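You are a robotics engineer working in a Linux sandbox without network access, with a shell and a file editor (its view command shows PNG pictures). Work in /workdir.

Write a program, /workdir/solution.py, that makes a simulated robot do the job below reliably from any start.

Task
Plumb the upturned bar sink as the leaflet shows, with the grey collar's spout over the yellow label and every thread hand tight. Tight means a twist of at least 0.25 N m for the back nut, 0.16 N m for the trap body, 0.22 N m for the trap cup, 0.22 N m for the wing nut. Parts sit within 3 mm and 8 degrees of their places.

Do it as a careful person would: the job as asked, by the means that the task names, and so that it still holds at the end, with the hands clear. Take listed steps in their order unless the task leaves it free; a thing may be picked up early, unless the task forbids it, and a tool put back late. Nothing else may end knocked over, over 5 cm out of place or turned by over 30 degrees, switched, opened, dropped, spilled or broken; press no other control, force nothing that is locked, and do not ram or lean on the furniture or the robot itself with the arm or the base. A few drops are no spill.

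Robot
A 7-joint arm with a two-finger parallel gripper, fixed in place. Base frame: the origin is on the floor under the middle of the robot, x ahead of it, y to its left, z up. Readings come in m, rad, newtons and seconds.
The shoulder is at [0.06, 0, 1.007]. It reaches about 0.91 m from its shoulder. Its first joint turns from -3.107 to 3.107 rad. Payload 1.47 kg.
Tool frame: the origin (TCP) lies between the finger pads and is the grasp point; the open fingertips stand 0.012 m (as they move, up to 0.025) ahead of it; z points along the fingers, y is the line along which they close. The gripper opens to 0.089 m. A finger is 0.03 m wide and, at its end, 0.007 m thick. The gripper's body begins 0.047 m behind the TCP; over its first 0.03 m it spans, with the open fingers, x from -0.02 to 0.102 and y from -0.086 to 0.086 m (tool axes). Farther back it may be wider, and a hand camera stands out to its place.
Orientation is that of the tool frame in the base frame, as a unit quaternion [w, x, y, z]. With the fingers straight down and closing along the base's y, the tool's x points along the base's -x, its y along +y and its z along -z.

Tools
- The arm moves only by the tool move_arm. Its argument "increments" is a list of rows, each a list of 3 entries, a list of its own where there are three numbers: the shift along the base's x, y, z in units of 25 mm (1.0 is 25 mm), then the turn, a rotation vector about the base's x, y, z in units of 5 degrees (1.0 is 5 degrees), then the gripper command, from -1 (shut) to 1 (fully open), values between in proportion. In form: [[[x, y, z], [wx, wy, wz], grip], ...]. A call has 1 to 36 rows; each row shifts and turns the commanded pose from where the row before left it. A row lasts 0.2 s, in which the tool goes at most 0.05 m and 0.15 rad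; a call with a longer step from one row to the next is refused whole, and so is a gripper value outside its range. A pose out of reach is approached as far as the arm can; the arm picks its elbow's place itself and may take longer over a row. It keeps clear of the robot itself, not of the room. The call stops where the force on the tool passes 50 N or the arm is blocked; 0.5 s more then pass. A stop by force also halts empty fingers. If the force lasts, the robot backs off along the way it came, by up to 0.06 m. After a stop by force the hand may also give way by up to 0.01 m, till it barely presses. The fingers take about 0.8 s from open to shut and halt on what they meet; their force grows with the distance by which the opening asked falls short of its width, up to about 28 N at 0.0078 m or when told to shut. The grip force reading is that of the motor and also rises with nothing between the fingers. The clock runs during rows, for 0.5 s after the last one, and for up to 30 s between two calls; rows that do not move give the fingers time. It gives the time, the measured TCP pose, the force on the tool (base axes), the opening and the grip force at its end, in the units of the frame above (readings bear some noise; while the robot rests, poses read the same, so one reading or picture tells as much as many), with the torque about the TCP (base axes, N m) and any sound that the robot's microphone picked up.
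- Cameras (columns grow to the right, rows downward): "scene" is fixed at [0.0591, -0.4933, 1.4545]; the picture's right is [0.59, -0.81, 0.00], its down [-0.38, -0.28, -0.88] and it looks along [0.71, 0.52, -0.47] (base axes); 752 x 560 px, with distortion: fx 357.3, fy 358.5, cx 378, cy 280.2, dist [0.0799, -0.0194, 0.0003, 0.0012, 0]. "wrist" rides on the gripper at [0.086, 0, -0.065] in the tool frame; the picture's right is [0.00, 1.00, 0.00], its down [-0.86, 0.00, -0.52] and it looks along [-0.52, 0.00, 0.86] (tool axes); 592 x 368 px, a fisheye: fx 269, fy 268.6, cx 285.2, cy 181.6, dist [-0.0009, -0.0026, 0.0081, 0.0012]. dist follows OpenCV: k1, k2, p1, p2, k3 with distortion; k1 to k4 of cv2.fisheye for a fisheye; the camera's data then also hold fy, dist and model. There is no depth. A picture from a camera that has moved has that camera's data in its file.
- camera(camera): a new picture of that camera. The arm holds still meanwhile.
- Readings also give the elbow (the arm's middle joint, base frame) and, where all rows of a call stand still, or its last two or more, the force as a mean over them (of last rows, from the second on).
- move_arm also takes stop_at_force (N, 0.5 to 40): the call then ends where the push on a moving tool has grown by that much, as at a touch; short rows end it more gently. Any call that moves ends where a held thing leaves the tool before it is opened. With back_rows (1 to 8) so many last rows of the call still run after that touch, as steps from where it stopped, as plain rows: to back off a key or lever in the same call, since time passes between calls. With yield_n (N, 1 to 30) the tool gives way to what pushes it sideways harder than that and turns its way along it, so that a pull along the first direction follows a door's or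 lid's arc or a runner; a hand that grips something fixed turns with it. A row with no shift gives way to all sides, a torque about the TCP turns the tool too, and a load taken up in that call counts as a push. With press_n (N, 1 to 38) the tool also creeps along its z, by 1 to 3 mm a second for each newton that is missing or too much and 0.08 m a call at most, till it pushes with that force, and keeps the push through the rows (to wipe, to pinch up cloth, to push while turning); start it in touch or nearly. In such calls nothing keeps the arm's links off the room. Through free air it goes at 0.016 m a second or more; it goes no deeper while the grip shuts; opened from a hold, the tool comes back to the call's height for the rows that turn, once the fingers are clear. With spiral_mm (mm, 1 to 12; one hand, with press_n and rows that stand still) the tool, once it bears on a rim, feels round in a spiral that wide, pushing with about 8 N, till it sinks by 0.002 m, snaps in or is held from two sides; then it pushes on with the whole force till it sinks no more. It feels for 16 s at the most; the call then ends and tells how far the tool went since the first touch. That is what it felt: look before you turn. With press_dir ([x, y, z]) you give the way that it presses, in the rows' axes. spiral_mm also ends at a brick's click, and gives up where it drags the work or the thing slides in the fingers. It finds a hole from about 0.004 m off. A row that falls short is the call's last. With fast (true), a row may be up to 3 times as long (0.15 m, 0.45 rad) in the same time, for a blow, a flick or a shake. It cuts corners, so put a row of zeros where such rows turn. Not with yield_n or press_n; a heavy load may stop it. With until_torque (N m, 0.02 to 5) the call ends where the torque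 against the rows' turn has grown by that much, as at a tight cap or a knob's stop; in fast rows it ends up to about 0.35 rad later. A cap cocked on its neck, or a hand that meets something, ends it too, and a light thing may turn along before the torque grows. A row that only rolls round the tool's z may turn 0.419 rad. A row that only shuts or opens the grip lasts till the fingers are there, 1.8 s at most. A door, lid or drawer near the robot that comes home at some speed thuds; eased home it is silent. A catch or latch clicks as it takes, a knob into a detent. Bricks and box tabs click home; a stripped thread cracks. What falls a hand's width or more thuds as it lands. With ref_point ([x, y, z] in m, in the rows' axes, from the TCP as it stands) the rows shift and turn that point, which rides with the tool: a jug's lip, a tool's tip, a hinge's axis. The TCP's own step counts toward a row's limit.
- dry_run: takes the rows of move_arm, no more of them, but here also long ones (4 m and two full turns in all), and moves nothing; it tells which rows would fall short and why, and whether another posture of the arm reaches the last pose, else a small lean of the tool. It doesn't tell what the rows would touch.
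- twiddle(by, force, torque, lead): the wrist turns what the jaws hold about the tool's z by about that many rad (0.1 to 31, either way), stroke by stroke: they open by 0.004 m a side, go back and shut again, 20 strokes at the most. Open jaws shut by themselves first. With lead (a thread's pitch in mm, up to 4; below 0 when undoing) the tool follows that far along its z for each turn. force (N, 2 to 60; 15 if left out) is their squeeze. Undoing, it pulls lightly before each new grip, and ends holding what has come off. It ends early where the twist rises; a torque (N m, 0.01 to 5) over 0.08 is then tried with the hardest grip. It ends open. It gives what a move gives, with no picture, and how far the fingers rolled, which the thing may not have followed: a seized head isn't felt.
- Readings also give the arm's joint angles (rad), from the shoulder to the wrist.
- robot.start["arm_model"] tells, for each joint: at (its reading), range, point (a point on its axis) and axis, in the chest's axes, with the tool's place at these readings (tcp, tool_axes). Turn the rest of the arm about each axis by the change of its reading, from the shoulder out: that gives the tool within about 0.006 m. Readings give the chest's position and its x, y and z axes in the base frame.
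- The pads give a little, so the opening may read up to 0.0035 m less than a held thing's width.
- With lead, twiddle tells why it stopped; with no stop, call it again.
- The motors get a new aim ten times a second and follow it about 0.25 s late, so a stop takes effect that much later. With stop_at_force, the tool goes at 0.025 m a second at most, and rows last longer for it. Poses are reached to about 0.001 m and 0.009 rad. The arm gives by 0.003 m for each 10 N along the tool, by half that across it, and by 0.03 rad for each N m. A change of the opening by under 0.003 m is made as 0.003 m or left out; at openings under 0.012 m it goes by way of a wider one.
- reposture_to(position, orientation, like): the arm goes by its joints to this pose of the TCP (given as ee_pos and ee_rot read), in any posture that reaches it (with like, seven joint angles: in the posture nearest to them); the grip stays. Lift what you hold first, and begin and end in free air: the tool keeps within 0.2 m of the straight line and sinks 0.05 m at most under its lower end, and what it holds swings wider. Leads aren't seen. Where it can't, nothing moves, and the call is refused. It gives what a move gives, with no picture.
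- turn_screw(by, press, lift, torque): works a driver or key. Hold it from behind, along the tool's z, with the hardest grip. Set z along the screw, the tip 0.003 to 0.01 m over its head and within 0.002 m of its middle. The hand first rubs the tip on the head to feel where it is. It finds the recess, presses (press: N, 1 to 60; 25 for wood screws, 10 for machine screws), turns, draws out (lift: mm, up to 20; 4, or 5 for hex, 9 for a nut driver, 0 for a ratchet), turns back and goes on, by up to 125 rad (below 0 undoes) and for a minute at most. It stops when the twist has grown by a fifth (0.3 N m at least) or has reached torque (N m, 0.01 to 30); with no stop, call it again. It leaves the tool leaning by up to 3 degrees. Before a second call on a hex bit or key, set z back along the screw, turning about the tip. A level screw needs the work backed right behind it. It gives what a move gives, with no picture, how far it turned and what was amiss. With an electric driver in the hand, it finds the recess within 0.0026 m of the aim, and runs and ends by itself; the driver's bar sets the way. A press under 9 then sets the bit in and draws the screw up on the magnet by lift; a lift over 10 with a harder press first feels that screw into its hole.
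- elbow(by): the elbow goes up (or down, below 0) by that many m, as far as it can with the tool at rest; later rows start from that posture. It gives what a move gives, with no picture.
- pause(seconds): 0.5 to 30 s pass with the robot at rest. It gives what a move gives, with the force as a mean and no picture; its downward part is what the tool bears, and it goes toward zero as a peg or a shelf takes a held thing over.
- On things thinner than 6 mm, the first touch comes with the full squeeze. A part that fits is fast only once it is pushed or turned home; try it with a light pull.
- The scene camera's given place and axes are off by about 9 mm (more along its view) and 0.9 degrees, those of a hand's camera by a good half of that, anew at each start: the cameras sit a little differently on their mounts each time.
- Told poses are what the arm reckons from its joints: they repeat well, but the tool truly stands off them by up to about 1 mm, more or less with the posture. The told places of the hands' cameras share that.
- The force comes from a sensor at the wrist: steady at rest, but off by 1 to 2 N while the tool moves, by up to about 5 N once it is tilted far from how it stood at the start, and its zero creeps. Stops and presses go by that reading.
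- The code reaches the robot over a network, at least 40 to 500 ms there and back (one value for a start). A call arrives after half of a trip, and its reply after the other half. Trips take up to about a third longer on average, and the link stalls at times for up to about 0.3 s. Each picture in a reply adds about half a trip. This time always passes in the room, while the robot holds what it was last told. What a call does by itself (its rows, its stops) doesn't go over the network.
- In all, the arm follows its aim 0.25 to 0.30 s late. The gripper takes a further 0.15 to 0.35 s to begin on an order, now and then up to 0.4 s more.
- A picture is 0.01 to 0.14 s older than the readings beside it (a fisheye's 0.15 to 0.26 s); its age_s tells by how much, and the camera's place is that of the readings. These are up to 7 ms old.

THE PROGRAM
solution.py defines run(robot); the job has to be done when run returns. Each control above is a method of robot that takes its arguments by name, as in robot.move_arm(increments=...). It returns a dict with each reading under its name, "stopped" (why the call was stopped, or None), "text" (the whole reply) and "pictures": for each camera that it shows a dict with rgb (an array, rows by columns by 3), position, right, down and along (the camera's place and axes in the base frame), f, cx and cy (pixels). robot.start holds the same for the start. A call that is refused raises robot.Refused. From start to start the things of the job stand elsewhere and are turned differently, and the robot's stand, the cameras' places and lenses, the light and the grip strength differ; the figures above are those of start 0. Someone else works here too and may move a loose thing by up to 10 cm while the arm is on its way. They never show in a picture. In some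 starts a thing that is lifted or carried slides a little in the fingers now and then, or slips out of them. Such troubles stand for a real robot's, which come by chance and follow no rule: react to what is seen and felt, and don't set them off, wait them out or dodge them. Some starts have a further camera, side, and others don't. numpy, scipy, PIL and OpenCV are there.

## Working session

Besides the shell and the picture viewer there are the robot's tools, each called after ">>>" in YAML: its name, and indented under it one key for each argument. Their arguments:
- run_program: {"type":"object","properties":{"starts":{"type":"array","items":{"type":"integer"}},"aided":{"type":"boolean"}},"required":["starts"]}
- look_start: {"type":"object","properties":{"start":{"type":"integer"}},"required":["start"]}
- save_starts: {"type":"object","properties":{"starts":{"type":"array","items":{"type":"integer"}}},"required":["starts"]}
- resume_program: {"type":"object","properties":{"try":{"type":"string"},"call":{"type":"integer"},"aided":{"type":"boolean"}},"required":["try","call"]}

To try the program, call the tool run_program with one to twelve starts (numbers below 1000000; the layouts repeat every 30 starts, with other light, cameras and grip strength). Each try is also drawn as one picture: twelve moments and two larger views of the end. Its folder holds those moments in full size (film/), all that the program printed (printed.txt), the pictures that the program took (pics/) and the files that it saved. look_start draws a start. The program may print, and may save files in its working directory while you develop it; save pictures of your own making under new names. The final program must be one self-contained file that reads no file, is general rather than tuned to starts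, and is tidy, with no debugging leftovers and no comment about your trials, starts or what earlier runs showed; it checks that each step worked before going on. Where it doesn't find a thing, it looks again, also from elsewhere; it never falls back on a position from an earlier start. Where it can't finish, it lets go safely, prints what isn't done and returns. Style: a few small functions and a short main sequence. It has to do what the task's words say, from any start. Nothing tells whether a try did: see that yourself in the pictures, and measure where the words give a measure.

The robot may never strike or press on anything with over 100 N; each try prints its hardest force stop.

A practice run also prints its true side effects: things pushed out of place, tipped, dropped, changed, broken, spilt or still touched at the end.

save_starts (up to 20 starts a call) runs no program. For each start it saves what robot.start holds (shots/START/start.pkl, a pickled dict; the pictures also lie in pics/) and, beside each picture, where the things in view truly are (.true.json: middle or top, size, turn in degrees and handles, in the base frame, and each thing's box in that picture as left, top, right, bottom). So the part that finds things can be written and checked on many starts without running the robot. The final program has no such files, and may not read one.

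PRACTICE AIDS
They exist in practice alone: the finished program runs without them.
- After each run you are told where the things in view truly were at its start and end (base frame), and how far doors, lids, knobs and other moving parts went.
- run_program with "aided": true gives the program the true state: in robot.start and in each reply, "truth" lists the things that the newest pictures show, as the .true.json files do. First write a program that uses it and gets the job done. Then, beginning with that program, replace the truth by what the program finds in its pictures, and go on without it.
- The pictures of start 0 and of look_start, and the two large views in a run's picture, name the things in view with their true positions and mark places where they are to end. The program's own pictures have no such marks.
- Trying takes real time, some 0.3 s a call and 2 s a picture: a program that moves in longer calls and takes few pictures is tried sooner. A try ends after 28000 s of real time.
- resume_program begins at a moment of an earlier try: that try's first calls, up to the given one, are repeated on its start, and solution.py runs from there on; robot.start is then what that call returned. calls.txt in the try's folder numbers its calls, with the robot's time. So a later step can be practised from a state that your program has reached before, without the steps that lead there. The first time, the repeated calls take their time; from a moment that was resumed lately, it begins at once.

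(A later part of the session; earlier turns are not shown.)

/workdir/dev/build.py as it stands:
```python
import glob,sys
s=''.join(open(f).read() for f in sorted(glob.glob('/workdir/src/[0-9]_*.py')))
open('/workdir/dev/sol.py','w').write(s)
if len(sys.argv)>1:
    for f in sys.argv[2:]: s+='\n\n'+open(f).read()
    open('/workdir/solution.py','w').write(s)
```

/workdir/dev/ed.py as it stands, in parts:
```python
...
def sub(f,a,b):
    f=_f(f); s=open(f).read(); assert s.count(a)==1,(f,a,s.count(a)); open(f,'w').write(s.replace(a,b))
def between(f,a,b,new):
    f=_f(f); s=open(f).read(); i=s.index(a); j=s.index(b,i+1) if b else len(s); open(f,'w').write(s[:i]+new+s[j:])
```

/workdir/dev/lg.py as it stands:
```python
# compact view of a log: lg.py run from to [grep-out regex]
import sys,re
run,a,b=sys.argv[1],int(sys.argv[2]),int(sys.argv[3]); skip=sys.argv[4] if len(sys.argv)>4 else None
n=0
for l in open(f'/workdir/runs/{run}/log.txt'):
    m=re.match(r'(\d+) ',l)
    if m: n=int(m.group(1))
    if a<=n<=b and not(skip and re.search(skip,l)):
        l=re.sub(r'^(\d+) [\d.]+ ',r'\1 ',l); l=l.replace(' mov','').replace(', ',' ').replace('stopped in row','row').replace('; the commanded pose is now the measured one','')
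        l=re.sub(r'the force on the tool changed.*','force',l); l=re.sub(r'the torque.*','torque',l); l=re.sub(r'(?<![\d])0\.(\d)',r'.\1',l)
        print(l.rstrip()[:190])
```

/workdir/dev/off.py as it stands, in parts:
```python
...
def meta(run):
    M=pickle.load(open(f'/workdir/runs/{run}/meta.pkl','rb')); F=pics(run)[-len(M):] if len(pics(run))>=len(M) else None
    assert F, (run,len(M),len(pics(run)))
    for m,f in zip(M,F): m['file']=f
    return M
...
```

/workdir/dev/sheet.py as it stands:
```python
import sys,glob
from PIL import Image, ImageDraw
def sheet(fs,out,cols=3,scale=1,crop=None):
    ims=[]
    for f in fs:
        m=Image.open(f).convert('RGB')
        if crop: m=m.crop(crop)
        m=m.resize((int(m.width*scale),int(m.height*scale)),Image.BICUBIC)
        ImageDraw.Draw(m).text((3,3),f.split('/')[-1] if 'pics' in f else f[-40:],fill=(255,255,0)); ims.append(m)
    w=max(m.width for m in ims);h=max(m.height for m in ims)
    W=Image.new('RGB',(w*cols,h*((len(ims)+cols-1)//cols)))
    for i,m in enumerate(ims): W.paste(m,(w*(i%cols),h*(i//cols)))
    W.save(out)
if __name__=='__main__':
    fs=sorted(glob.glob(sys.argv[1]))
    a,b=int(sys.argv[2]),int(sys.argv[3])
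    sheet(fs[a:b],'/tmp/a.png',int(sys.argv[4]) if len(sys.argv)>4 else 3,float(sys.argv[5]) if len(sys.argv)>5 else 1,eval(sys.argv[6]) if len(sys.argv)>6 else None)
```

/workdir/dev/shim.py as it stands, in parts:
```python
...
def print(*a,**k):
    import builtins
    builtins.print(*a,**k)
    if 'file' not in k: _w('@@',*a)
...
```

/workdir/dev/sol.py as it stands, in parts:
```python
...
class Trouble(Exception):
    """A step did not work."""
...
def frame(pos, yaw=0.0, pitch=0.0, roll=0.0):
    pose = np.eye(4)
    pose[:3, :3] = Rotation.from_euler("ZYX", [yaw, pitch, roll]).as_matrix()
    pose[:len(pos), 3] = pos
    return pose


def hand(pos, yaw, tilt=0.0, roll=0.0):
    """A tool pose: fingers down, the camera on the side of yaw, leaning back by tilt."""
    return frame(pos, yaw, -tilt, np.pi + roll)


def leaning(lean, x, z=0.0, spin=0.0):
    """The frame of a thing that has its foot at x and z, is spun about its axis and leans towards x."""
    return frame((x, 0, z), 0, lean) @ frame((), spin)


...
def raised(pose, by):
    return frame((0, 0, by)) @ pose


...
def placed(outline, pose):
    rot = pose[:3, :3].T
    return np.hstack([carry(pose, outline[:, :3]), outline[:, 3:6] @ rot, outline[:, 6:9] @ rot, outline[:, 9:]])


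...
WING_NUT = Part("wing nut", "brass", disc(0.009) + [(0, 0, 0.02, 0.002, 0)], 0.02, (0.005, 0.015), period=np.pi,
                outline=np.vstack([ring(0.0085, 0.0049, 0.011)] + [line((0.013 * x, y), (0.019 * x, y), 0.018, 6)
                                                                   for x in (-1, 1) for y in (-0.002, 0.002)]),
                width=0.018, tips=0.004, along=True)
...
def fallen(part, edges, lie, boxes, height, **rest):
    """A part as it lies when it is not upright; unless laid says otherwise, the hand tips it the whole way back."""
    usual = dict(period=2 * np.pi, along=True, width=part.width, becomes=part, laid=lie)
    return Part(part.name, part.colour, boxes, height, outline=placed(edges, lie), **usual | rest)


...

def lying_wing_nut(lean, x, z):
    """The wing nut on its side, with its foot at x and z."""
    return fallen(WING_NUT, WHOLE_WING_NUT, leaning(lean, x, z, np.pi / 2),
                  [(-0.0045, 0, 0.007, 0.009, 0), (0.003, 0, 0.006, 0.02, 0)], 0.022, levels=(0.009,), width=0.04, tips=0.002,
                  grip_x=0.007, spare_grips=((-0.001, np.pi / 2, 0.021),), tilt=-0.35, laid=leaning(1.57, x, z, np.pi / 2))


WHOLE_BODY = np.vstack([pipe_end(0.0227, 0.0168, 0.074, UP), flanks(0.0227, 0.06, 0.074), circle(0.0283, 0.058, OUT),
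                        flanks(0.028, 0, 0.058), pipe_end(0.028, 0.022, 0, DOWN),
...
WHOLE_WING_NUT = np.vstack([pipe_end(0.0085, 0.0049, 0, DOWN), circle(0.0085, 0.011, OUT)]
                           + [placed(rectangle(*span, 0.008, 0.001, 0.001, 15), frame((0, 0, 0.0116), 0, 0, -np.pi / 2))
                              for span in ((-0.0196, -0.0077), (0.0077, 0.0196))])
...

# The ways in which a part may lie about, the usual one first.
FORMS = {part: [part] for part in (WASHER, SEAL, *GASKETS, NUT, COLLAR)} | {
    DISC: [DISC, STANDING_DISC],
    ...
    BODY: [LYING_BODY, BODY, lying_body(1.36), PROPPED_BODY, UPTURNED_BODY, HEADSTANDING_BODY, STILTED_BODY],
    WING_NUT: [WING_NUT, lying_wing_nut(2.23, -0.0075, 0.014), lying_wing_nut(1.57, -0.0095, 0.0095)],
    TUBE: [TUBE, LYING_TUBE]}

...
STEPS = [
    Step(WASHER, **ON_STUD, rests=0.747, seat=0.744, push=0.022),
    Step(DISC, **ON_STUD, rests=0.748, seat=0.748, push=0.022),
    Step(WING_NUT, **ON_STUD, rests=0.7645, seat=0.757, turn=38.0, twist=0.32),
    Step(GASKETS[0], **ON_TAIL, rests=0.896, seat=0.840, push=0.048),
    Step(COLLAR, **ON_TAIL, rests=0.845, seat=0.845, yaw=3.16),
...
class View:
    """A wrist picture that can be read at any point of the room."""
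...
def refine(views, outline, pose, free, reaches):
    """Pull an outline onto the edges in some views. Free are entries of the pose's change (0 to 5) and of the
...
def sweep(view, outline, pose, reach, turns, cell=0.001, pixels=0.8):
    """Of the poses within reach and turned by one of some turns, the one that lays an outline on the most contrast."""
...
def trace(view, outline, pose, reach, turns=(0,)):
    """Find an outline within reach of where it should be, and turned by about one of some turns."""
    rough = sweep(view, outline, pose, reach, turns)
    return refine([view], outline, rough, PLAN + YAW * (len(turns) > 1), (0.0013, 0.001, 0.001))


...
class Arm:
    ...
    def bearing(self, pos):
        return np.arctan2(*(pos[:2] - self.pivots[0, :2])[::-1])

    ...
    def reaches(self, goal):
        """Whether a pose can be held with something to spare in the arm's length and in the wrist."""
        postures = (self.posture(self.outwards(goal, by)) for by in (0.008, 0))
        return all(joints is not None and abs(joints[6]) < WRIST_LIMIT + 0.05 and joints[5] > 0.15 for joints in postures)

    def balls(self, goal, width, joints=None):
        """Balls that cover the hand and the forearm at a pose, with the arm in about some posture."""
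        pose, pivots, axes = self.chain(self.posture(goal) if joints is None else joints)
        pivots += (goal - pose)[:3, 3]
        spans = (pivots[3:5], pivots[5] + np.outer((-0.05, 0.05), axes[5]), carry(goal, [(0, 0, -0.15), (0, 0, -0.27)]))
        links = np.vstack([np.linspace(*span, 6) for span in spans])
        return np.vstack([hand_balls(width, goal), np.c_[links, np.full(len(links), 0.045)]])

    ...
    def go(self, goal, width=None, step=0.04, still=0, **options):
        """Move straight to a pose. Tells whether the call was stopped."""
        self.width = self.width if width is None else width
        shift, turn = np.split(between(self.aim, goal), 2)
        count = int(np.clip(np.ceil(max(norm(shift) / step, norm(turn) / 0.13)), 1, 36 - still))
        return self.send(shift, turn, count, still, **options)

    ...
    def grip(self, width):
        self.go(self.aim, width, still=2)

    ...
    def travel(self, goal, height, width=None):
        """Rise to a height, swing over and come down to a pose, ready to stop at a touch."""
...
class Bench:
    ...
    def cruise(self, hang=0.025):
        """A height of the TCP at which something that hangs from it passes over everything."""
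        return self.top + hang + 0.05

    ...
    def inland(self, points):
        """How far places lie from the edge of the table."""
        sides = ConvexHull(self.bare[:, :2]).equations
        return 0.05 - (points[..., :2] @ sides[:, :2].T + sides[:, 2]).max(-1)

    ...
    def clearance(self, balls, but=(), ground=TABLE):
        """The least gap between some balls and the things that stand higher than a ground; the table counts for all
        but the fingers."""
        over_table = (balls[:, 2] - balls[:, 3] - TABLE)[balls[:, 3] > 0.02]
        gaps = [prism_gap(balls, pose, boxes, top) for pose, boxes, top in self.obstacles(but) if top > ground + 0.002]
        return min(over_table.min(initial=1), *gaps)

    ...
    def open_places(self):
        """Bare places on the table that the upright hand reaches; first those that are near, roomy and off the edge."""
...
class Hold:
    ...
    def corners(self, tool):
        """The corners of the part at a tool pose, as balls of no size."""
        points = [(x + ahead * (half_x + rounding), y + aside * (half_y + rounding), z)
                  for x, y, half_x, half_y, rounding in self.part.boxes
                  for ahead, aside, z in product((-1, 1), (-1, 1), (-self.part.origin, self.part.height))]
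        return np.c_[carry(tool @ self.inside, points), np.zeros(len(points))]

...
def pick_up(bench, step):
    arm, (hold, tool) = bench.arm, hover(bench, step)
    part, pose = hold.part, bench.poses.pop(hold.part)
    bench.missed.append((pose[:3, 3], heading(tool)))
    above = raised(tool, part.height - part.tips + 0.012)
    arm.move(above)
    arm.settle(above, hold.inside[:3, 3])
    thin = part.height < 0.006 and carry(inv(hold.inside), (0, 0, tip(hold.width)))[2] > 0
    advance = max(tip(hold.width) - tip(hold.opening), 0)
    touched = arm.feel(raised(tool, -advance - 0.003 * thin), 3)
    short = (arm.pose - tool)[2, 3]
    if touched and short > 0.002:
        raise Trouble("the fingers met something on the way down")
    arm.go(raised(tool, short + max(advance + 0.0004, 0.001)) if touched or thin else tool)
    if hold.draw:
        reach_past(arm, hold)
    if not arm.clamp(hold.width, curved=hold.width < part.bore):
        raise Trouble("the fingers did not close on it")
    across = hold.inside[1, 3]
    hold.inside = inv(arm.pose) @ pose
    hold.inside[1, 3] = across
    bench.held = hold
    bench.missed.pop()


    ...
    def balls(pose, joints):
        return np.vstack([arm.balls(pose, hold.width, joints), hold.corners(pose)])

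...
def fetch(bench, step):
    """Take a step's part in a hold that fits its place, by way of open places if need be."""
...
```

```bash
cd /workdir; grep -A12 -h "## locate wing nut.*tilt \(8[5-9]\|9[0-9]\)$" runs/*/log.txt | grep -c "locate"; for f in $(grep -l "## locate wing nut.*tilt \(8[5-9]\|9[0-9]\)$" runs/*/log.txt); do echo $f; grep "## locate wing\|^@@ wing\|## took wing" $f | sed 's/all=.*ERR/ERR/; s/at .*ERR/ERR/' | cut -c1-110 | awk '{print "   " $0}' | grep -v "tilt 0$" | head -14; done; sed -n 1,125p src/2_*
```

```text
17
runs/049_start273/log.txt
   @@ wing nut: INJECTED DROP at [0.161 0.106 0.056]
   @@ wing nut: INJECTED DROP at [0.175 0.009 0.055]
   ## locate wing nut score=0.53 share=0.37 slant=0.0 form=1 ERR [-1.7  1.5 -2. ] 99.4 tilt 97
   ## locate wing nut score=0.55 share=0.29 slant=0.0 form=1 ERR [-12.7  20.7  -2. ] 160.4 tilt 97
   ## locate wing nut score=0.55 share=0.36 slant=0.0 form=1 ERR [-1.6  1.6 -2. ] 99.1 tilt 97
   ## locate wing nut score=0.54 share=0.33 slant=0.0 form=1 ERR [-6.6 10.4 -2. ] -57.6 tilt 97
   @@ wing nut: its thread does not run to a tight seat
   ## locate wing nut score=0.53 share=0.32 slant=0.0 form=1 ERR [ 1.   5.1 -2. ] 93.9 tilt 97
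   @@ wing nut: its thread does not run to a tight seat
   ## locate wing nut score=0.63 share=0.41 slant=0.0 form=1 ERR [ 1.2 -0.6 -2. ] 90.3 tilt 97
   ## locate wing nut score=0.64 share=0.44 slant=0.0 form=1 ERR [-1.5  1.6 -2. ] 101.1 tilt 97
   @@ wing nut: the fingers did not close on it
   ## locate wing nut score=0.0 share=0.27 slant=0.0 form=1 ERR [-76.3 359.6   2. ] 103.1 tilt 117
   ## locate wing nut score=0.0 share=0.28 slant=0.0 form=1 ERR [-76.2 360.    2. ] 103.2 tilt 117
runs/049_start274/log.txt
   @@ wing nut: INJECTED DROP at [ 0.182 -0.027  0.077]
   @@ wing nut: INJECTED DROP at [ 0.144 -0.02   0.074]
   ## locate wing nut score=0.5 share=0.28 slant=0.0 form=0 ERR [-4.7  9.9 -3. ] 128.7 tilt 90
   ## locate wing nut score=0.67 share=0.28 slant=0.0 form=1 ERR [-2.3 -4.3 -3. ] 94.5 tilt 90
   @@ wing nut: its thread does not run to a tight seat
   ## locate wing nut score=0.71 share=0.36 slant=0.0 form=1 ERR [-3.4 -3.3 -3. ] 83.6 tilt 90
   ## locate wing nut score=0.56 share=0.37 slant=0.0 form=1 ERR [-6.3 -3.3 -3. ] 85.4 tilt 90
   ## locate wing nut score=0.56 share=0.39 slant=0.0 form=1 ERR [-6.1 -3.8 -3. ] 86.1 tilt 90
   ## took wing nut  ERR [-5.2 -3.5 -3. ] 88.1 tilt 90
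   @@ wing nut: there is no open place for it
   @@ wing nut: there is no open place for it
   @@ wing nut: there is no open place for it
   @@ wing nut: there is no open place for it
   @@ wing nut: there is no open place for it
runs/075_start600018/log.txt
   ## locate wing nut score=0.57 share=0.43 slant=0.0 form=2 ERR [-1.2 -1.4  1. ] -94.1 tilt 90
   ## locate wing nut score=0.52 share=0.42 slant=0.0 form=2 ERR [-0.5 -0.9  1. ] -103.5 tilt 90
   @@ wing nut: the fingers did not close on it
   ## locate wing nut score=0.52 share=0.48 slant=0.0 form=2 ERR [-0.3 -1.   1. ] -104.4 tilt 90
   ## locate wing nut score=0.53 share=0.43 slant=0.0 form=2 ERR [-0.8 -0.9  1. ] -104.3 tilt 90
   ## locate wing nut score=0.5 share=0.46 slant=0.0 form=2 ERR [-0.6 -0.8  1. ] -104.7 tilt 90
   @@ wing nut: the fingers did not close on it
   ## locate wing nut score=0.56 share=0.75 slant=0.0 form=1 ERR [ 0.3 -1.4  2. ] -88.3 tilt 128
   ## locate wing nut score=0.56 share=0.66 slant=0.0 form=1 ERR [ 0.5 -1.6  2. ] -89.5 tilt 128
   ## took wing nut  ERR [ 0.4 -1.6  2. ] -89.5 tilt 128

# ---------------------------------------------------------------- sight

PLAN, SPACE, SLANT, YAW, MOUNT = [0, 1], [0, 1, 2], [3, 4], [5], [6, 7, 8, 9, 10, 11]      # what a fit may change


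class View:
    """A wrist picture that can be read at any point of the room."""

    def __init__(self, picture, mount):
        self.picture, self.mount = picture, mount
        self.told = frame(picture["position"])
        self.told[:3, :3] = Rotation.from_matrix(np.transpose([picture[k] for k in ("right", "down", "along")])).as_matrix()
        self.rgb = cv2.GaussianBlur(np.asarray(picture["rgb"], np.float32), (0, 0), 0.6)
        red, green, blue = np.log(self.rgb + 4).transpose(2, 0, 1)
        self.tones = np.dstack([(red + green + blue) / 3, red - blue, green - (red + blue) / 2])
        self.tones[self.fingers()] = np.nan

    @property
    def pose(self):
        return self.told @ nudge(self.mount)

    def fingers(self):
        """The broad dark patches that reach from the picture's lower edge up to the fingertips."""
        grey = self.rgb.mean(2)
        dark = cv2.morphologyEx(np.uint8(grey < 0.45 * np.median(grey)), cv2.MORPH_OPEN, np.ones((9, 9), np.uint8))
        dark[:int(self.picture["cy"]) + 20] = 0
        patches = cv2.connectedComponents(dark)[1]
        return cv2.dilate(np.uint8(np.isin(patches, patches[-12:]) & (patches > 0)), np.ones((5, 5), np.uint8)) > 0

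    def sample(self, image, points):
        seen, lens = carry(inv(self.pose), points), self.picture
        radius = np.hypot(seen[..., 0], seen[..., 1]) + 1e-9
        angle = np.arctan2(radius, seen[..., 2])
        scale = angle * np.polyval([*lens["dist"][::-1], 1.0], angle ** 2) / radius
        columns = np.float32(lens["f"] * scale * seen[..., 0] + lens["cx"])
        rows = np.float32(lens["fy"] * scale * seen[..., 1] + lens["cy"])
        return cv2.remap(image, columns, rows, cv2.INTER_LINEAR, borderValue=(np.nan,) * 3)

    def facing(self, outline):
        """Which points of an outline are turned to the lens and not hidden behind one of its rods."""
        rays, rods = self.rays(outline)[0], outline[outline[:, 9] > 0][::2]
        middles = rods[:, :3] - self.pose[:3, 3]
        depth = np.sum(middles * rods[:, 3:6], axis=1) / (rays @ rods[:, 3:6].T + 1e-12)
        hidden = (abs(depth - 0.49) < 0.49) & (norm(depth[..., None] * rays[:, None] - middles, axis=-1) < 0.9 * rods[:, 9])
        return ((np.sum(outline[:, 6:9] * unit(rays), axis=1) < -0.1) | (outline[:, 9] > 0)) & ~hidden.any(1)

    def rays(self, outline):
        """The ray from the lens to each point of an outline, and the direction across the edge there."""
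        rays = outline[:, :3] - self.pose[:3, 3]
        across = unit(np.cross(outline[:, 3:6], rays))
        return rays + across * outline[:, 9:], across

    def contrast(self, outline, shifts, pixels=0.8):
        """How much the colour changes within some pixels across each point of an outline, for each of some shifts."""
        rays, across = self.rays(outline)
        points = self.pose[:3, 3] + rays[:, None] + shifts
        step = pixels * (across * norm(rays, axis=1, keepdims=True) / self.picture["f"])[:, None]
        return np.nan_to_num(norm(self.sample(self.rgb, points + step) - self.sample(self.rgb, points - step), axis=-1))

    def edges(self, outline, reach):
        """The sharpest edge near each point: the plane through it and the lens, and whether there is one."""
        rays, across = self.rays(outline)
        shifts = across[:, None] * np.linspace(-reach, reach, 41)[:, None]
        contrast = self.contrast(outline, shifts)
        best = contrast.argmax(1)
        planes = unit(np.cross(outline[:, 3:6], rays + shifts[np.arange(len(best)), best])) @ self.pose[:3, :3]
        return planes, (best > 0) & (best < 40) & (contrast.max(1) > 8) & self.facing(outline)


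def refine(views, outline, pose, free, reaches):
    """Pull an outline onto the edges in some views. Free are entries of the pose's change (0 to 5) and of the
    camera's mount (6 to 11). Gives the pose and the share of the outline that lies on an edge."""
    mount = views[0].mount
    for reach in reaches:
        found = [view.edges(placed(outline, pose), reach) for view in views]

        def misses(values):
            change = np.zeros(12)
            change[free] = values
            points = carry(pose @ nudge(change[:6]), outline[:, :3])
            pixels = []
            for view, (planes, ok) in zip(views, found):
                seen = carry(inv(view.pose @ nudge(change[6:])), points)
                pixels.append((view.picture["f"] * (np.sum(planes * seen, 1) + outline[:, 9]) / norm(seen, axis=1))[ok])
            return np.concatenate([*pixels, 30 * values])

        best = least_squares(misses, np.zeros(len(free)), loss="cauchy", f_scale=max(0.4, 200 * reach), x_scale=0.001)
        change = np.zeros(12)
        change[free] = best.x
        pose = pose @ nudge(change[:6])
        mount += change[6:]
    in_sight = sum(np.sum(view.facing(placed(outline, pose))) for view in views)
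    return pose, np.sum(abs(best.fun[:-len(free)]) < 0.8) / max(in_sight, 1)


def sweep(view, outline, pose, reach, turns, cell=0.001, pixels=0.8):
    """Of the poses within reach and turned by one of some turns, the one that lays an outline on the most contrast."""
    shifts = grid((0, 0), reach, cell).reshape(-1, 3)
    best = (-1, pose)
    for turn in turns:
        turned = pose @ frame((), turn)
        seen = placed(outline, turned)
        facing = view.facing(seen)
        if facing.any():
            support = np.sqrt(np.minimum(view.contrast(seen[facing], shifts, pixels), 60)).mean(0)
            best = max(best, (support.max(), frame(shifts[support.argmax()]) @ turned), key=lambda option: option[0])
    return best[1]


def trace(view, outline, pose, reach, turns=(0,)):
    """Find an outline within reach of where it should be, and turned by about one of some turns."""
    rough = sweep(view, outline, pose, reach, turns)
    return refine([view], outline, rough, PLAN + YAW * (len(turns) > 1), (0.0013, 0.001, 0.001))


def table_tone(views):
    """The colour of the table: the bluest large surface in front of the robot."""
    points = grid((0.6, 0.15), 0.3, 0.005, TABLE)
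    tones = np.vstack([view.sample(view.tones, points).reshape(-1, 3) for view in views])
    tones = tones[np.isfinite(tones[:, 0])]
    return np.median(tones[tones[:, 1] < np.percentile(tones[:, 1], 40)], axis=0)


def likeness(views, white_point, colour, points):
```

```bash
cd /workdir; python3 dev/build.py; cat dev/data.py | head -40; sed -n 125,175p src/2_*
```

```text
import pickle,glob,numpy as np
def load():
    D={}
    for f in sorted(glob.glob('/workdir/runs/028_start*/data.pkl')):
        d=pickle.load(open(f,'rb')); T={}
        for r in d['survey']+d['calib']:
            for t in r['truth']: T[(t['name'],tuple(t['centre']))]=t
        d['T']=list(T.values()); d['pics']=[r['pictures']['wrist'] for r in d['survey']+d['calib']]
        D[int(f.split('start')[1].split('/')[0])]=d
    return D
def unit(a): return np.array([np.cos(a),np.sin(a)])
def poses(d):
    P={}
    for t in d['T']:
        c=np.array(t['centre'][:2]); y=np.radians(t['yaw']); n=t['name']
        if n=='bar sink': c=c-0.035*unit(y)
        if n=='overflow collar': c=c+0.014*unit(y); y+=np.pi
        if n in P: n+='2'
        P[n]=np.r_[c,y]
    return P
def likeness(views, white_point, colour, points):
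    """How much points look like a colour, 0 to 1, with most trust in the views from straight above."""
    middle, spread = COLOURS[colour]
    total, weights = 0.0, 0.02
    for view in views:
        like = np.exp(-np.sum(((view.sample(view.tones, points) - white_point - middle) / spread) ** 2, axis=-1) ** 2)
        weight = np.isfinite(like) * unit(view.pose[:3, 3] - points)[..., 2] ** 4
        total, weights = total + weight * np.nan_to_num(like), weights + weight
    return total / weights


def novelty(before, after, points):
    """How much points have changed between two sets of views from the same poses, exposure aside, 0 to 1."""
    total, weights = np.zeros(points.shape[:-1]), 0.2
    for old, new in zip(before, after):
        gain = np.median((new.rgb[::4, ::4] + 4) / (old.rgb[::4, ::4] + 4), axis=(0, 1))
        then = np.minimum(gain * (old.sample(old.rgb, points) + 4), 255 * np.minimum(gain, 1))
        now = np.minimum(new.sample(new.rgb, points) + 4, 255 * np.minimum(gain, 1))
        change = norm(np.log(now / then), axis=-1)
        total, weights = total + np.nan_to_num(1 - np.exp(-(change / 0.17) ** 2)), weights + np.isfinite(change)
    return total / weights


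def matches(cue, shape, points, yaws, surround=1.0):
    """For each yaw and each point of a grid: how much of a cue lies within the shape, less a share of what lies round it."""
    cell = points[0, 1, 0] - points[0, 0, 0]
    band = max(0.007, 3 * cell)
    seen = np.mean([cue(points + (0, 0, z)) for z in shape.levels], axis=0)
    near = grid((0, 0), shape.radius + band, cell)
    scores = []
    for yaw in yaws:
        gap = outside(shape.boxes, carry(frame((), -yaw), near))
        if shape.bore:
            gap = np.maximum(gap, shape.bore - norm(near, axis=-1))
        face = np.clip(0.5 - gap / cell, 0, 1)
        rim = np.clip(0.5 - (gap - band) / cell, 0, 1) - face
        scores.append(cv2.filter2D(seen, -1, face / face.sum() - surround * rim / rim.sum(), borderType=cv2.BORDER_CONSTANT))
    return np.array(scores)


def best_match(scores, points, yaws):
    yaw, *cell = np.unravel_index(scores.argmax(), scores.shape)
    return scores.max(), frame(points[tuple(cell)], yaws[yaw])


def trace_askew(view, form, pose):
    """Find the outline of a flat part that leans on something, whichever way, and does not reach into the table."""
    starts = [pose @ frame((), way) @ leaning(0.4, 0, 0, -way) for way in np.arange(0, 6.2, np.pi / 4)]
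    fits = [refine([view], form.outline, sweep(view, form.outline, start, 0.014, [0], 0.002, 2.5), SPACE + SLANT,
                   (0.004, 0.003, 0.002, 0.0013, 0.001)) for start in starts]
    fits = [fit for fit in fits if fit[0][2, 3] - form.width / 2 * np.sin(slant_of(fit[0])) > TABLE - 0.005]
```

```bash
cd /workdir; cat > dev/t42.py <<'E'
import sys,glob,pickle,json,numpy as np
sys.path.insert(0,'dev')
from sol import *
from PIL import Image
def pics(d):
    return sorted(glob.glob(d+'/pics/*_wrist.png'),key=lambda f:int(f.split('/')[-1].split('_')[0]))
def load(f):
    j=json.load(open(f[:-4]+'.json')); j['rgb']=np.array(Image.open(f).convert('RGB')); return j
D=[]
for f in sorted(glob.glob('runs/*/meta.pkl')):
    try: M=pickle.load(open(f,'rb'))
    except Exception: continue
    P=pics(f[:-9])[-len(M):]
    if len(P)<len(M): continue
    for m,p in zip(M,P):
        t=[t for t in m['truth'] if t['name']=='wing nut']
        if t and 'hover' in m['who'] and m.get('pose') is not None and norm(m['pose'][:2,3]-t[0]['centre'][:2])<0.03:
            D.append(dict(run=f.split('/')[1],n=m['n'],file=p,mount=m['mount'],white=m['white'],truth=t[0],pose=m['pose']))
pickle.dump(D,open('dev/wing2.pkl','wb'))
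print(len(D)); import collections
print(collections.Counter((d['run'],d['truth']['tilt']) for d in D if d['truth']['tilt']))
print(load(D[0]['file']).keys())
E
python3 dev/t42.py
```

```text
193
Counter({('049_start275', 76): 9, ('049_start273', 97): 7, ('049_start274', 90): 5, ('075_start600018', 90): 5, ('049_start276', 128): 4, ('049_start273', 117): 3, ('075_start600018', 128): 2, ('049_start273', 128): 1})
dict_keys(['position', 'right', 'down', 'along', 'f', 'cx', 'cy', 'fy', 'dist', 'model', 'age_s', 'rgb'])
```

```bash
cd /workdir; cat > dev/t43.py <<'E'
import sys,glob,pickle,json,numpy as np
sys.path.insert(0,'dev')
from sol import *
from PIL import Image
from sheet import sheet
def load(f):
    j=json.load(open(f[:-4]+'.json')); j['rgb']=np.array(Image.open(f).convert('RGB')); return j
D=[d for d in pickle.load(open('dev/wing2.pkl','rb')) if 70<d['truth']['tilt']<100]
sheet([d['file'] for d in D],'/tmp/a.png',9,1.4,(215,70,355,210))
for d in D:
    v=View(load(d['file']),d['mount'].copy()); c=np.array(d['truth']['centre']); best=(0,)
    lean=np.radians(d['truth']['tilt'])
    for spin in (-0.6,-0.38,-0.19,0,0.19,0.38,0.6):
        lie=leaning(lean,0,0,np.pi/2+spin)@frame((0,0,-0.01))
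        o=placed(WHOLE_WING_NUT,lie)
        p=sweep(v,o,frame(c),0.004,np.arange(0,6.28,0.1),0.002,2.5)
        p,s=trace(v,o,p,0.003,np.arange(-0.15,0.16,0.03))
        if s>best[0]: best=(s,spin,p@lie)
    p,s=refine([v],WHOLE_WING_NUT,best[2],[0,1,2,3,4,5],(0.0013,0.001,0.001))
    print(d['run'],d['n'],d['truth']['tilt'],c,'share %.2f spin %.2f -> %.2f'%(best[0],best[1],s),'lean %.0f wing slope %.2f footz %.4f'%(np.degrees(np.arccos(p[2,2])),np.arcsin(p[2,0]),p[2,3]))
E
python3 dev/t43.py
```

```text
049_start273 501 97 [ 0.563 -0.007  0.752] share 0.70 spin 0.60 -> 0.80 lean 96 wing slope 0.42 footz 0.7492
049_start273 506 97 [ 0.563 -0.007  0.752] share 0.57 spin 0.60 -> 0.66 lean 99 wing slope 0.53 footz 0.7468
049_start273 511 97 [ 0.563 -0.007  0.752] share 0.69 spin 0.60 -> 0.83 lean 97 wing slope 0.40 footz 0.7495
049_start273 516 97 [ 0.563 -0.007  0.752] share 0.54 spin 0.60 -> 0.67 lean 98 wing slope 0.51 footz 0.7474
049_start273 669 97 [ 0.563 -0.007  0.752] share 0.71 spin 0.60 -> 0.86 lean 98 wing slope 0.42 footz 0.7496
049_start273 735 97 [ 0.563 -0.007  0.752] share 0.70 spin -0.38 -> 0.75 lean 94 wing slope -0.26 footz 0.7409
049_start273 739 97 [ 0.563 -0.007  0.752] share 0.62 spin 0.38 -> 0.74 lean 98 wing slope 0.36 footz 0.7487
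049_start274 478 90 [0.456 0.054 0.753] share 0.62 spin 0.00 -> 0.73 lean 86 wing slope 0.02 footz 0.7515
049_start274 482 90 [0.456 0.054 0.753] share 0.59 spin 0.00 -> 0.67 lean 86 wing slope 0.01 footz 0.7516
049_start274 632 90 [0.455 0.056 0.753] share 0.70 spin -0.19 -> 0.89 lean 87 wing slope -0.23 footz 0.7507
049_start274 636 90 [0.455 0.056 0.753] share 0.68 spin -0.19 -> 0.83 lean 89 wing slope -0.23 footz 0.7509
049_start274 640 90 [0.455 0.056 0.753] share 0.61 spin -0.19 -> 0.85 lean 89 wing slope -0.22 footz 0.7503
049_start275 505 76 [0.455 0.01  0.755] share 0.70 spin 0.38 -> 0.82 lean 74 wing slope 0.31 footz 0.7531
049_start275 509 76 [0.455 0.01  0.755] share 0.73 spin 0.38 -> 0.72 lean 77 wing slope 0.28 footz 0.7485
049_start275 513 76 [0.455 0.01  0.755] share 0.74 spin 0.38 -> 0.86 lean 75 wing slope 0.31 footz 0.7532
049_start275 517 76 [0.455 0.01  0.755] share 0.76 spin 0.38 -> 0.85 lean 75 wing slope 0.29 footz 0.7526
049_start275 542 76 [0.455 0.01  0.755] share 0.76 spin 0.38 -> 0.88 lean 75 wing slope 0.31 footz 0.7540
049_start275 695 76 [0.455 0.01  0.755] share 0.69 spin 0.38 -> 0.81 lean 76 wing slope 0.30 footz 0.7538
049_start275 699 76 [0.455 0.01  0.755] share 0.68 spin 0.38 -> 0.85 lean 75 wing slope 0.30 footz 0.7535
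049_start275 703 76 [0.455 0.01  0.755] share 0.76 spin 0.38 -> 0.90 lean 78 wing slope 0.22 footz 0.7449
049_start275 707 76 [0.455 0.01  0.755] share 0.81 spin 0.38 -> 0.87 lean 75 wing slope 0.31 footz 0.7534
075_start600018 45 90 [ 0.713 -0.154  0.749] share 0.52 spin -0.38 -> 0.82 lean 88 wing slope -0.26 footz 0.7445
075_start600018 53 90 [ 0.713 -0.154  0.749] share 0.65 spin -0.38 -> 0.81 lean 92 wing slope -0.28 footz 0.7449
075_start600018 93 90 [ 0.705 -0.157  0.749] share 0.66 spin -0.19 -> 0.84 lean 92 wing slope -0.26 footz 0.7458
075_start600018 101 90 [ 0.705 -0.157  0.749] share 0.61 spin -0.19 -> 0.87 lean 92 wing slope -0.27 footz 0.7460
075_start600018 109 90 [ 0.705 -0.157  0.749] share 0.60 spin -0.19 -> 0.85 lean 93 wing slope -0.26 footz 0.7461
```

View /tmp/a.png

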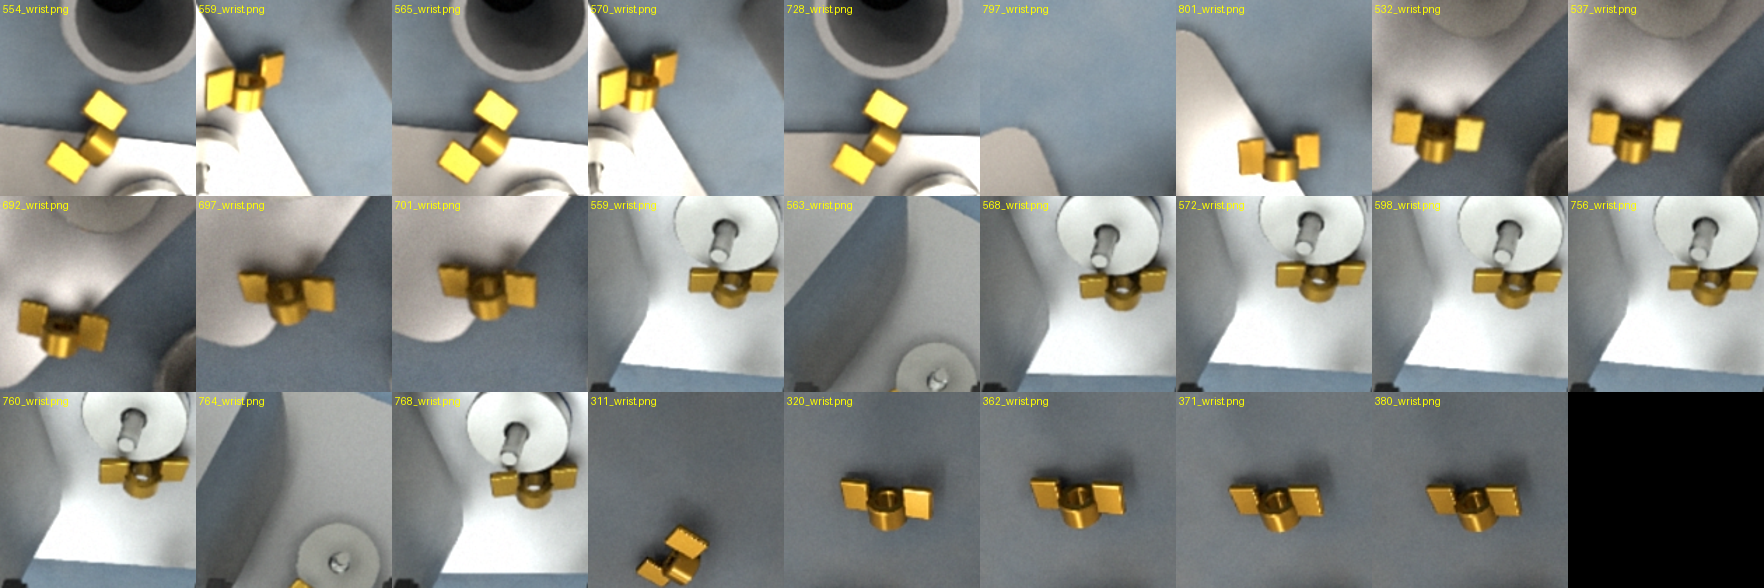

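```bash
cd /workdir; cat > dev/p.py <<'E'
from ed import *
between('1_','def lying_wing_nut','WHOLE_BODY = np.vstack','''def lying_wing_nut(lean, x, z, spin, tilt, tips):
    """The wing nut on its side, with its foot at x and z and its wings spun by so much from level."""
    lie = partial(leaning, x=x, z=z, spin=np.pi / 2 + spin)
    return fallen(WING_NUT, WHOLE_WING_NUT, lie(lean), [(-0.0045, 0, 0.007, 0.009, 0), (0.003, 0, 0.006, 0.02, 0)], 0.022,
                  levels=(0.009,), width=0.04, tips=tips, grip_x=0.007, spare_grips=((-0.001, np.pi / 2, 0.021),),
                  tilt=tilt, laid=lie(1.22 - tilt))


''')
sub('1_','''    WING_NUT: [WING_NUT, lying_wing_nut(2.23, -0.0075, 0.014), lying_wing_nut(1.57, -0.0095, 0.0095)],
''','''    WING_NUT: [WING_NUT, ON_BOTH_WINGS, *ON_ONE_WING],
''')
sub('1_','''
# The ways in which a part may lie''','''ON_BOTH_WINGS = lying_wing_nut(2.23, -0.0075, 0.014, 0, tilt=-0.35, tips=0.002)
ON_ONE_WING = [lying_wing_nut(1.57, -0.0095, 0.009, spin, tilt=0, tips=0.001) for spin in (-0.35, 0.35)]

# The ways in which a part may lie''')
sub('5_','thin = part.height < 0.006 and carry','deep = part.origin + part.tips < 0.0015 and carry')
sub('5_','0.003 * thin','0.003 * deep')
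sub('5_','touched or thin','touched or deep')
E
cat dev/ed.py; cd dev; python3 p.py; cd ..; grep -n -B2 -A9 "def lying_wing_nut" src/1_*; python3 dev/build.py x dev/shim.py dev/wing1.py
```

```text
import glob
def _f(f): return glob.glob(f'/workdir/src/{f}*')[0] if not f.startswith(('src/','dev/')) else '/workdir/'+f
def sub(f,a,b):
    f=_f(f); s=open(f).read(); assert s.count(a)==1,(f,a,s.count(a)); open(f,'w').write(s.replace(a,b))
def between(f,a,b,new):
    f=_f(f); s=open(f).read(); i=s.index(a); j=s.index(b,i+1) if b else len(s); open(f,'w').write(s[:i]+new+s[j:])
290-
291-
292:def lying_wing_nut(lean, x, z, spin, tilt, tips):
293-    """The wing nut on its side, with its foot at x and z and its wings spun by so much from level."""
294-    lie = partial(leaning, x=x, z=z, spin=np.pi / 2 + spin)
295-    return fallen(WING_NUT, WHOLE_WING_NUT, lie(lean), [(-0.0045, 0, 0.007, 0.009, 0), (0.003, 0, 0.006, 0.02, 0)], 0.022,
296-                  levels=(0.009,), width=0.04, tips=tips, grip_x=0.007, spare_grips=((-0.001, np.pi / 2, 0.021),),
297-                  tilt=tilt, laid=lie(1.22 - tilt))
298-
299-
300-WHOLE_BODY = np.vstack([pipe_end(0.0227, 0.0168, 0.074, UP), flanks(0.0227, 0.06, 0.074), circle(0.0283, 0.058, OUT),
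301-                        flanks(0.028, 0, 0.058), pipe_end(0.028, 0.022, 0, DOWN),
```

>>> resume_program:
  try: "073_start600018"
  call: 221
  aided: true

```text
start 600018: the program ran to its end; ended at 670 s after 104 calls; force stops 0; side effects: none; picture: runs/076_start600018/film.png
truly, at the start (base frame, m): bar sink middle [0.561, 0.159, 0.818], turned -90.0 degrees; black gasket middle [0.5, 0.438, 0.758], turned -90.0 degrees; overflow collar middle [0.664, 0.488, 0.749], turned -102.0 degrees; black gasket middle [0.5, 0.362, 0.758], turned -90.0 degrees; dip tube middle [0.813, -0.215, 0.777], turned 74.0 degrees; red seal middle [0.576, 0.438, 0.758], turned -90.0 degrees; blue washer middle [0.576, 0.362, 0.758], turned -90.0 degrees; clamp disc middle [0.752, 0.096, 0.744], turned -160.0 degrees; back nut middle [0.812, 0.415, 0.746], turned -77.0 degrees; trap body middle [0.589, -0.072, 0.765], turned -125.0 degrees; trap cup middle [0.678, -0.276, 0.768], turned 18.0 degrees; wing nut middle [0.763, -0.125, 0.75], turned -83.0 degrees
truly, at the end (base frame, m): bar sink middle [0.56, 0.159, 0.818], turned -90.0 degrees; black gasket middle [0.5, 0.438, 0.758], turned -90.0 degrees; overflow collar middle [0.664, 0.488, 0.749], turned -102.0 degrees; black gasket middle [0.5, 0.362, 0.758], turned -90.0 degrees; dip tube middle [0.813, -0.215, 0.777], turned 74.0 degrees; red seal middle [0.576, 0.438, 0.758], turned -90.0 degrees; clamp disc middle [0.56, 0.05, 0.752], turned 147.0 degrees; back nut middle [0.812, 0.415, 0.746], turned -77.0 degrees; trap body middle [0.589, -0.072, 0.765], turned -125.0 degrees; trap cup middle [0.678, -0.276, 0.768], turned 18.0 degrees; wing nut middle [0.56, 0.049, 0.774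], turned 44.0 degrees; waste leaflet middle [0.908, 0.06, 0.873], turned -86.0 degrees; seal rest middle [0.538, 0.4, 0.748], turned -90.0 degrees
All parts are fitted.
```

```bash
cd /workdir; python3 dev/lg.py $(ls runs | tail -1) 0 300 'survey>|survey cam|look_round|## survey [^w]|travel|## way|settle|bring' | head -60
```

```text
## calibrated sink share=.9 at [.5608 .1935 .74  ] yaw -90.0 ERR [-.2 -.5  0. ] -.0 tilt 0
## survey wing nut score=.43 form=0 at [ .723 -.155  .74 ] yaw 40.1 ERR [10. -1.  1.] -143.9 tilt 90
45 pick_up>pick_up>hover camera
## locate wing nut score=.59 share=.56 slant=.0 form=2 all=[[.52 .32] [.59 .24] [.59 .56] [.59 .43]] at [ .7135 -.155   .74  ] yaw 96.8 ERR [ .5 -1.   1. ] -87.2 tilt 90
53 pick_up>pick_up>hover camera
## locate wing nut score=.49 share=.74 slant=.0 form=2 all=[[.39 .37] [.49 .39] [.49 .74] [.49 .38]] at [ .7126 -.1551  .74  ] yaw 97.6 ERR [-.4 -1.1  1. ] -86.4 tilt 90
54 pick_up>pick_up [.7121 -.1477 .7977] y1.71 t0 j-1.92 F[-.3 -.5 .0] T.0 o.0552 g.2
58 pick_up>pick_up>feel [.7123 -.1484 .7624] y1.71 t0 j-1.92 F[.4 -.9 .8] T.01 o.0552 g.0 STOP row 13: force
59 pick_up>pick_up [.7107 -.1478 .7647] y1.71 t0 j-1.92 F[.2 -.8 .1] T.0 o.0552 g.1
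60 pick_up>pick_up>grip [.7109 -.1479 .7649] y1.71 t0 j-1.92 F[.3 -.7 .2] T.0 o.0392 g24.2
61 pick_up camera
## took wing nut  at [ .7119 -.1552  .74  ] yaw 97.6 ERR [-.1 -1.2  1. ] -90.4 tilt 90
69 set_aside>feel [.5632 -.2153 .7645] y.66 t70 j-2.68 F[-.2 -.9 .9] T.14 o.0392 g24.1 STOP row 17: force
70 set_aside>let_go>grip [.5632 -.2153 .7645] y.66 t70 j-2.68 F[.0 -1.3 .3] T.16 o.0548 g.2
71 set_aside [.5632 -.2152 .7944] y.66 t70 j-2.63 F[-.1 -.8 -.1] T.09 o.0548 g.1
77 pick_up>pick_up>hover camera
## locate wing nut score=.57 share=.75 slant=.0 form=0 all=[[.57 .75] [.4 .24] [.4 .38] [.4 .32]] at [ .5676 -.2117  .74  ] yaw 112.3 ERR [-.4 -.7  0. ] 3.3 tilt 0
78 pick_up>pick_up [.5674 -.2123 .7975] y-1.18 t0 j.77 F[.3 -.8 .4] T.0 o.0296 g.1
83 pick_up>pick_up>feel [.5672 -.2118 .7694] y-1.18 t0 j.79 F[.0 -.8 .3] T.02 o.0296 g.0
84 pick_up>pick_up [.5672 -.2117 .7695] y-1.18 t0 j.79 F[.2 -.8 .4] T.02 o.0296 g.0
85 pick_up>pick_up>grip [.5672 -.2118 .7695] y-1.18 t0 j.79 F[-.1 -.6 .0] T.02 o.018 g26.5
86 pick_up camera
## took wing nut  at [ .5673 -.2119  .74  ] yaw -67.7 ERR [ .3 -.9 -0. ] -176.7 tilt 0
93 line_up>sight_post camera
## track sink share=.58 at [.5615 .1941 .74  ] yaw -90.1 ERR [.5 .1 0. ] -.1 tilt 0
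## hold wing nut  at [.5604 .0484 .8193] yaw -64.4 ERR [ .4 -.6  .3] -176.4 tilt 0
## plan wing nut share=.69 shift=[-.58 -.11 .0] at [.5602 .049  .8193] yaw -64.4 ERR [.2 0.  .3] -176.4 tilt 0
94 line_up [.5611 .0488 .8283] y-1.12 t0 j1.22 F[.3 -.8 -.2] T.02 o.018 g26.1
95 line_up [.5605 .0485 .8102] y-1.12 t0 j1.21 F[-.4 -.8 .1] T.02 o.018 g26.9
100 lower>feel [.5604 .0487 .7938] y-1.12 t0 j1.21 F[-.3 -.7 -1.8] T.0 o.018 g26.7 STOP row 9: force
101 roll press_n [.5603 .0488 .7935] y-2.33 t0 j2.33 F[-1.7 -1.1 2.3] T.03 o.018 g26.7
102 let_go>grip [.5603 .049 .7921] y-2.33 t0 j2.33 F[-.1 -.7 -.1] T.0 o.03 g.1
103 note camera
## fitted wing nut  bar sink [.56 .159 .818] -90.0 0 | wing nut [.56 .049 .774] 44.0 0 t=667.2 n=103
104 withdraw [.5604 .0486 1.0059] y-2.33 t0 j2.40 F[.0 -.7 .6] T.01 o.03 g.0
@@ All parts are fitted.
```

```bash
cd /workdir; cat > dev/drops5.py <<'E'
_dropped=[]; _rng=np.random.default_rng()
STEPS[:]=[STEPS[2]]
ATTEMPTS=22
def finish(bench,step): pass
def put_on(bench,step):
    fetch(bench,step)
    hold=bench.held; arm=bench.arm
    if len(_dropped)<12:
        _dropped.append(1); bench.missed.clear(); bench.in_vain.clear()
        for _ in range(300):
            P=bench.open_places(); p=P[_rng.integers(min(len(P),40))]+(0,0,_rng.uniform(0.025,0.06))
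            if bench.inland(p)<0.12: continue
            tool=hand(p+(0,0,0.02),arm.bearing(p)+_rng.uniform(-1.3,1.3),_rng.uniform(0.8,1.25))
            if arm.reaches(tool) and bench.clearance(np.vstack([arm.balls(tool,hold.opening+0.004),hold.corners(tool)]))>0.004:
                arm.travel(tool,bench.cruise())
                w=arm.width; arm.grip(hold.opening+0.004); arm.go(raised(arm.aim,0.04)); arm.grip(w)
                arm.travel(hand(p+(0,0,0.2),arm.bearing(p)),bench.cruise())
                raise Trouble('INJECTED DROP')
E
python3 dev/build.py x dev/shim.py dev/drops5.py
```

```text
(no output)
```

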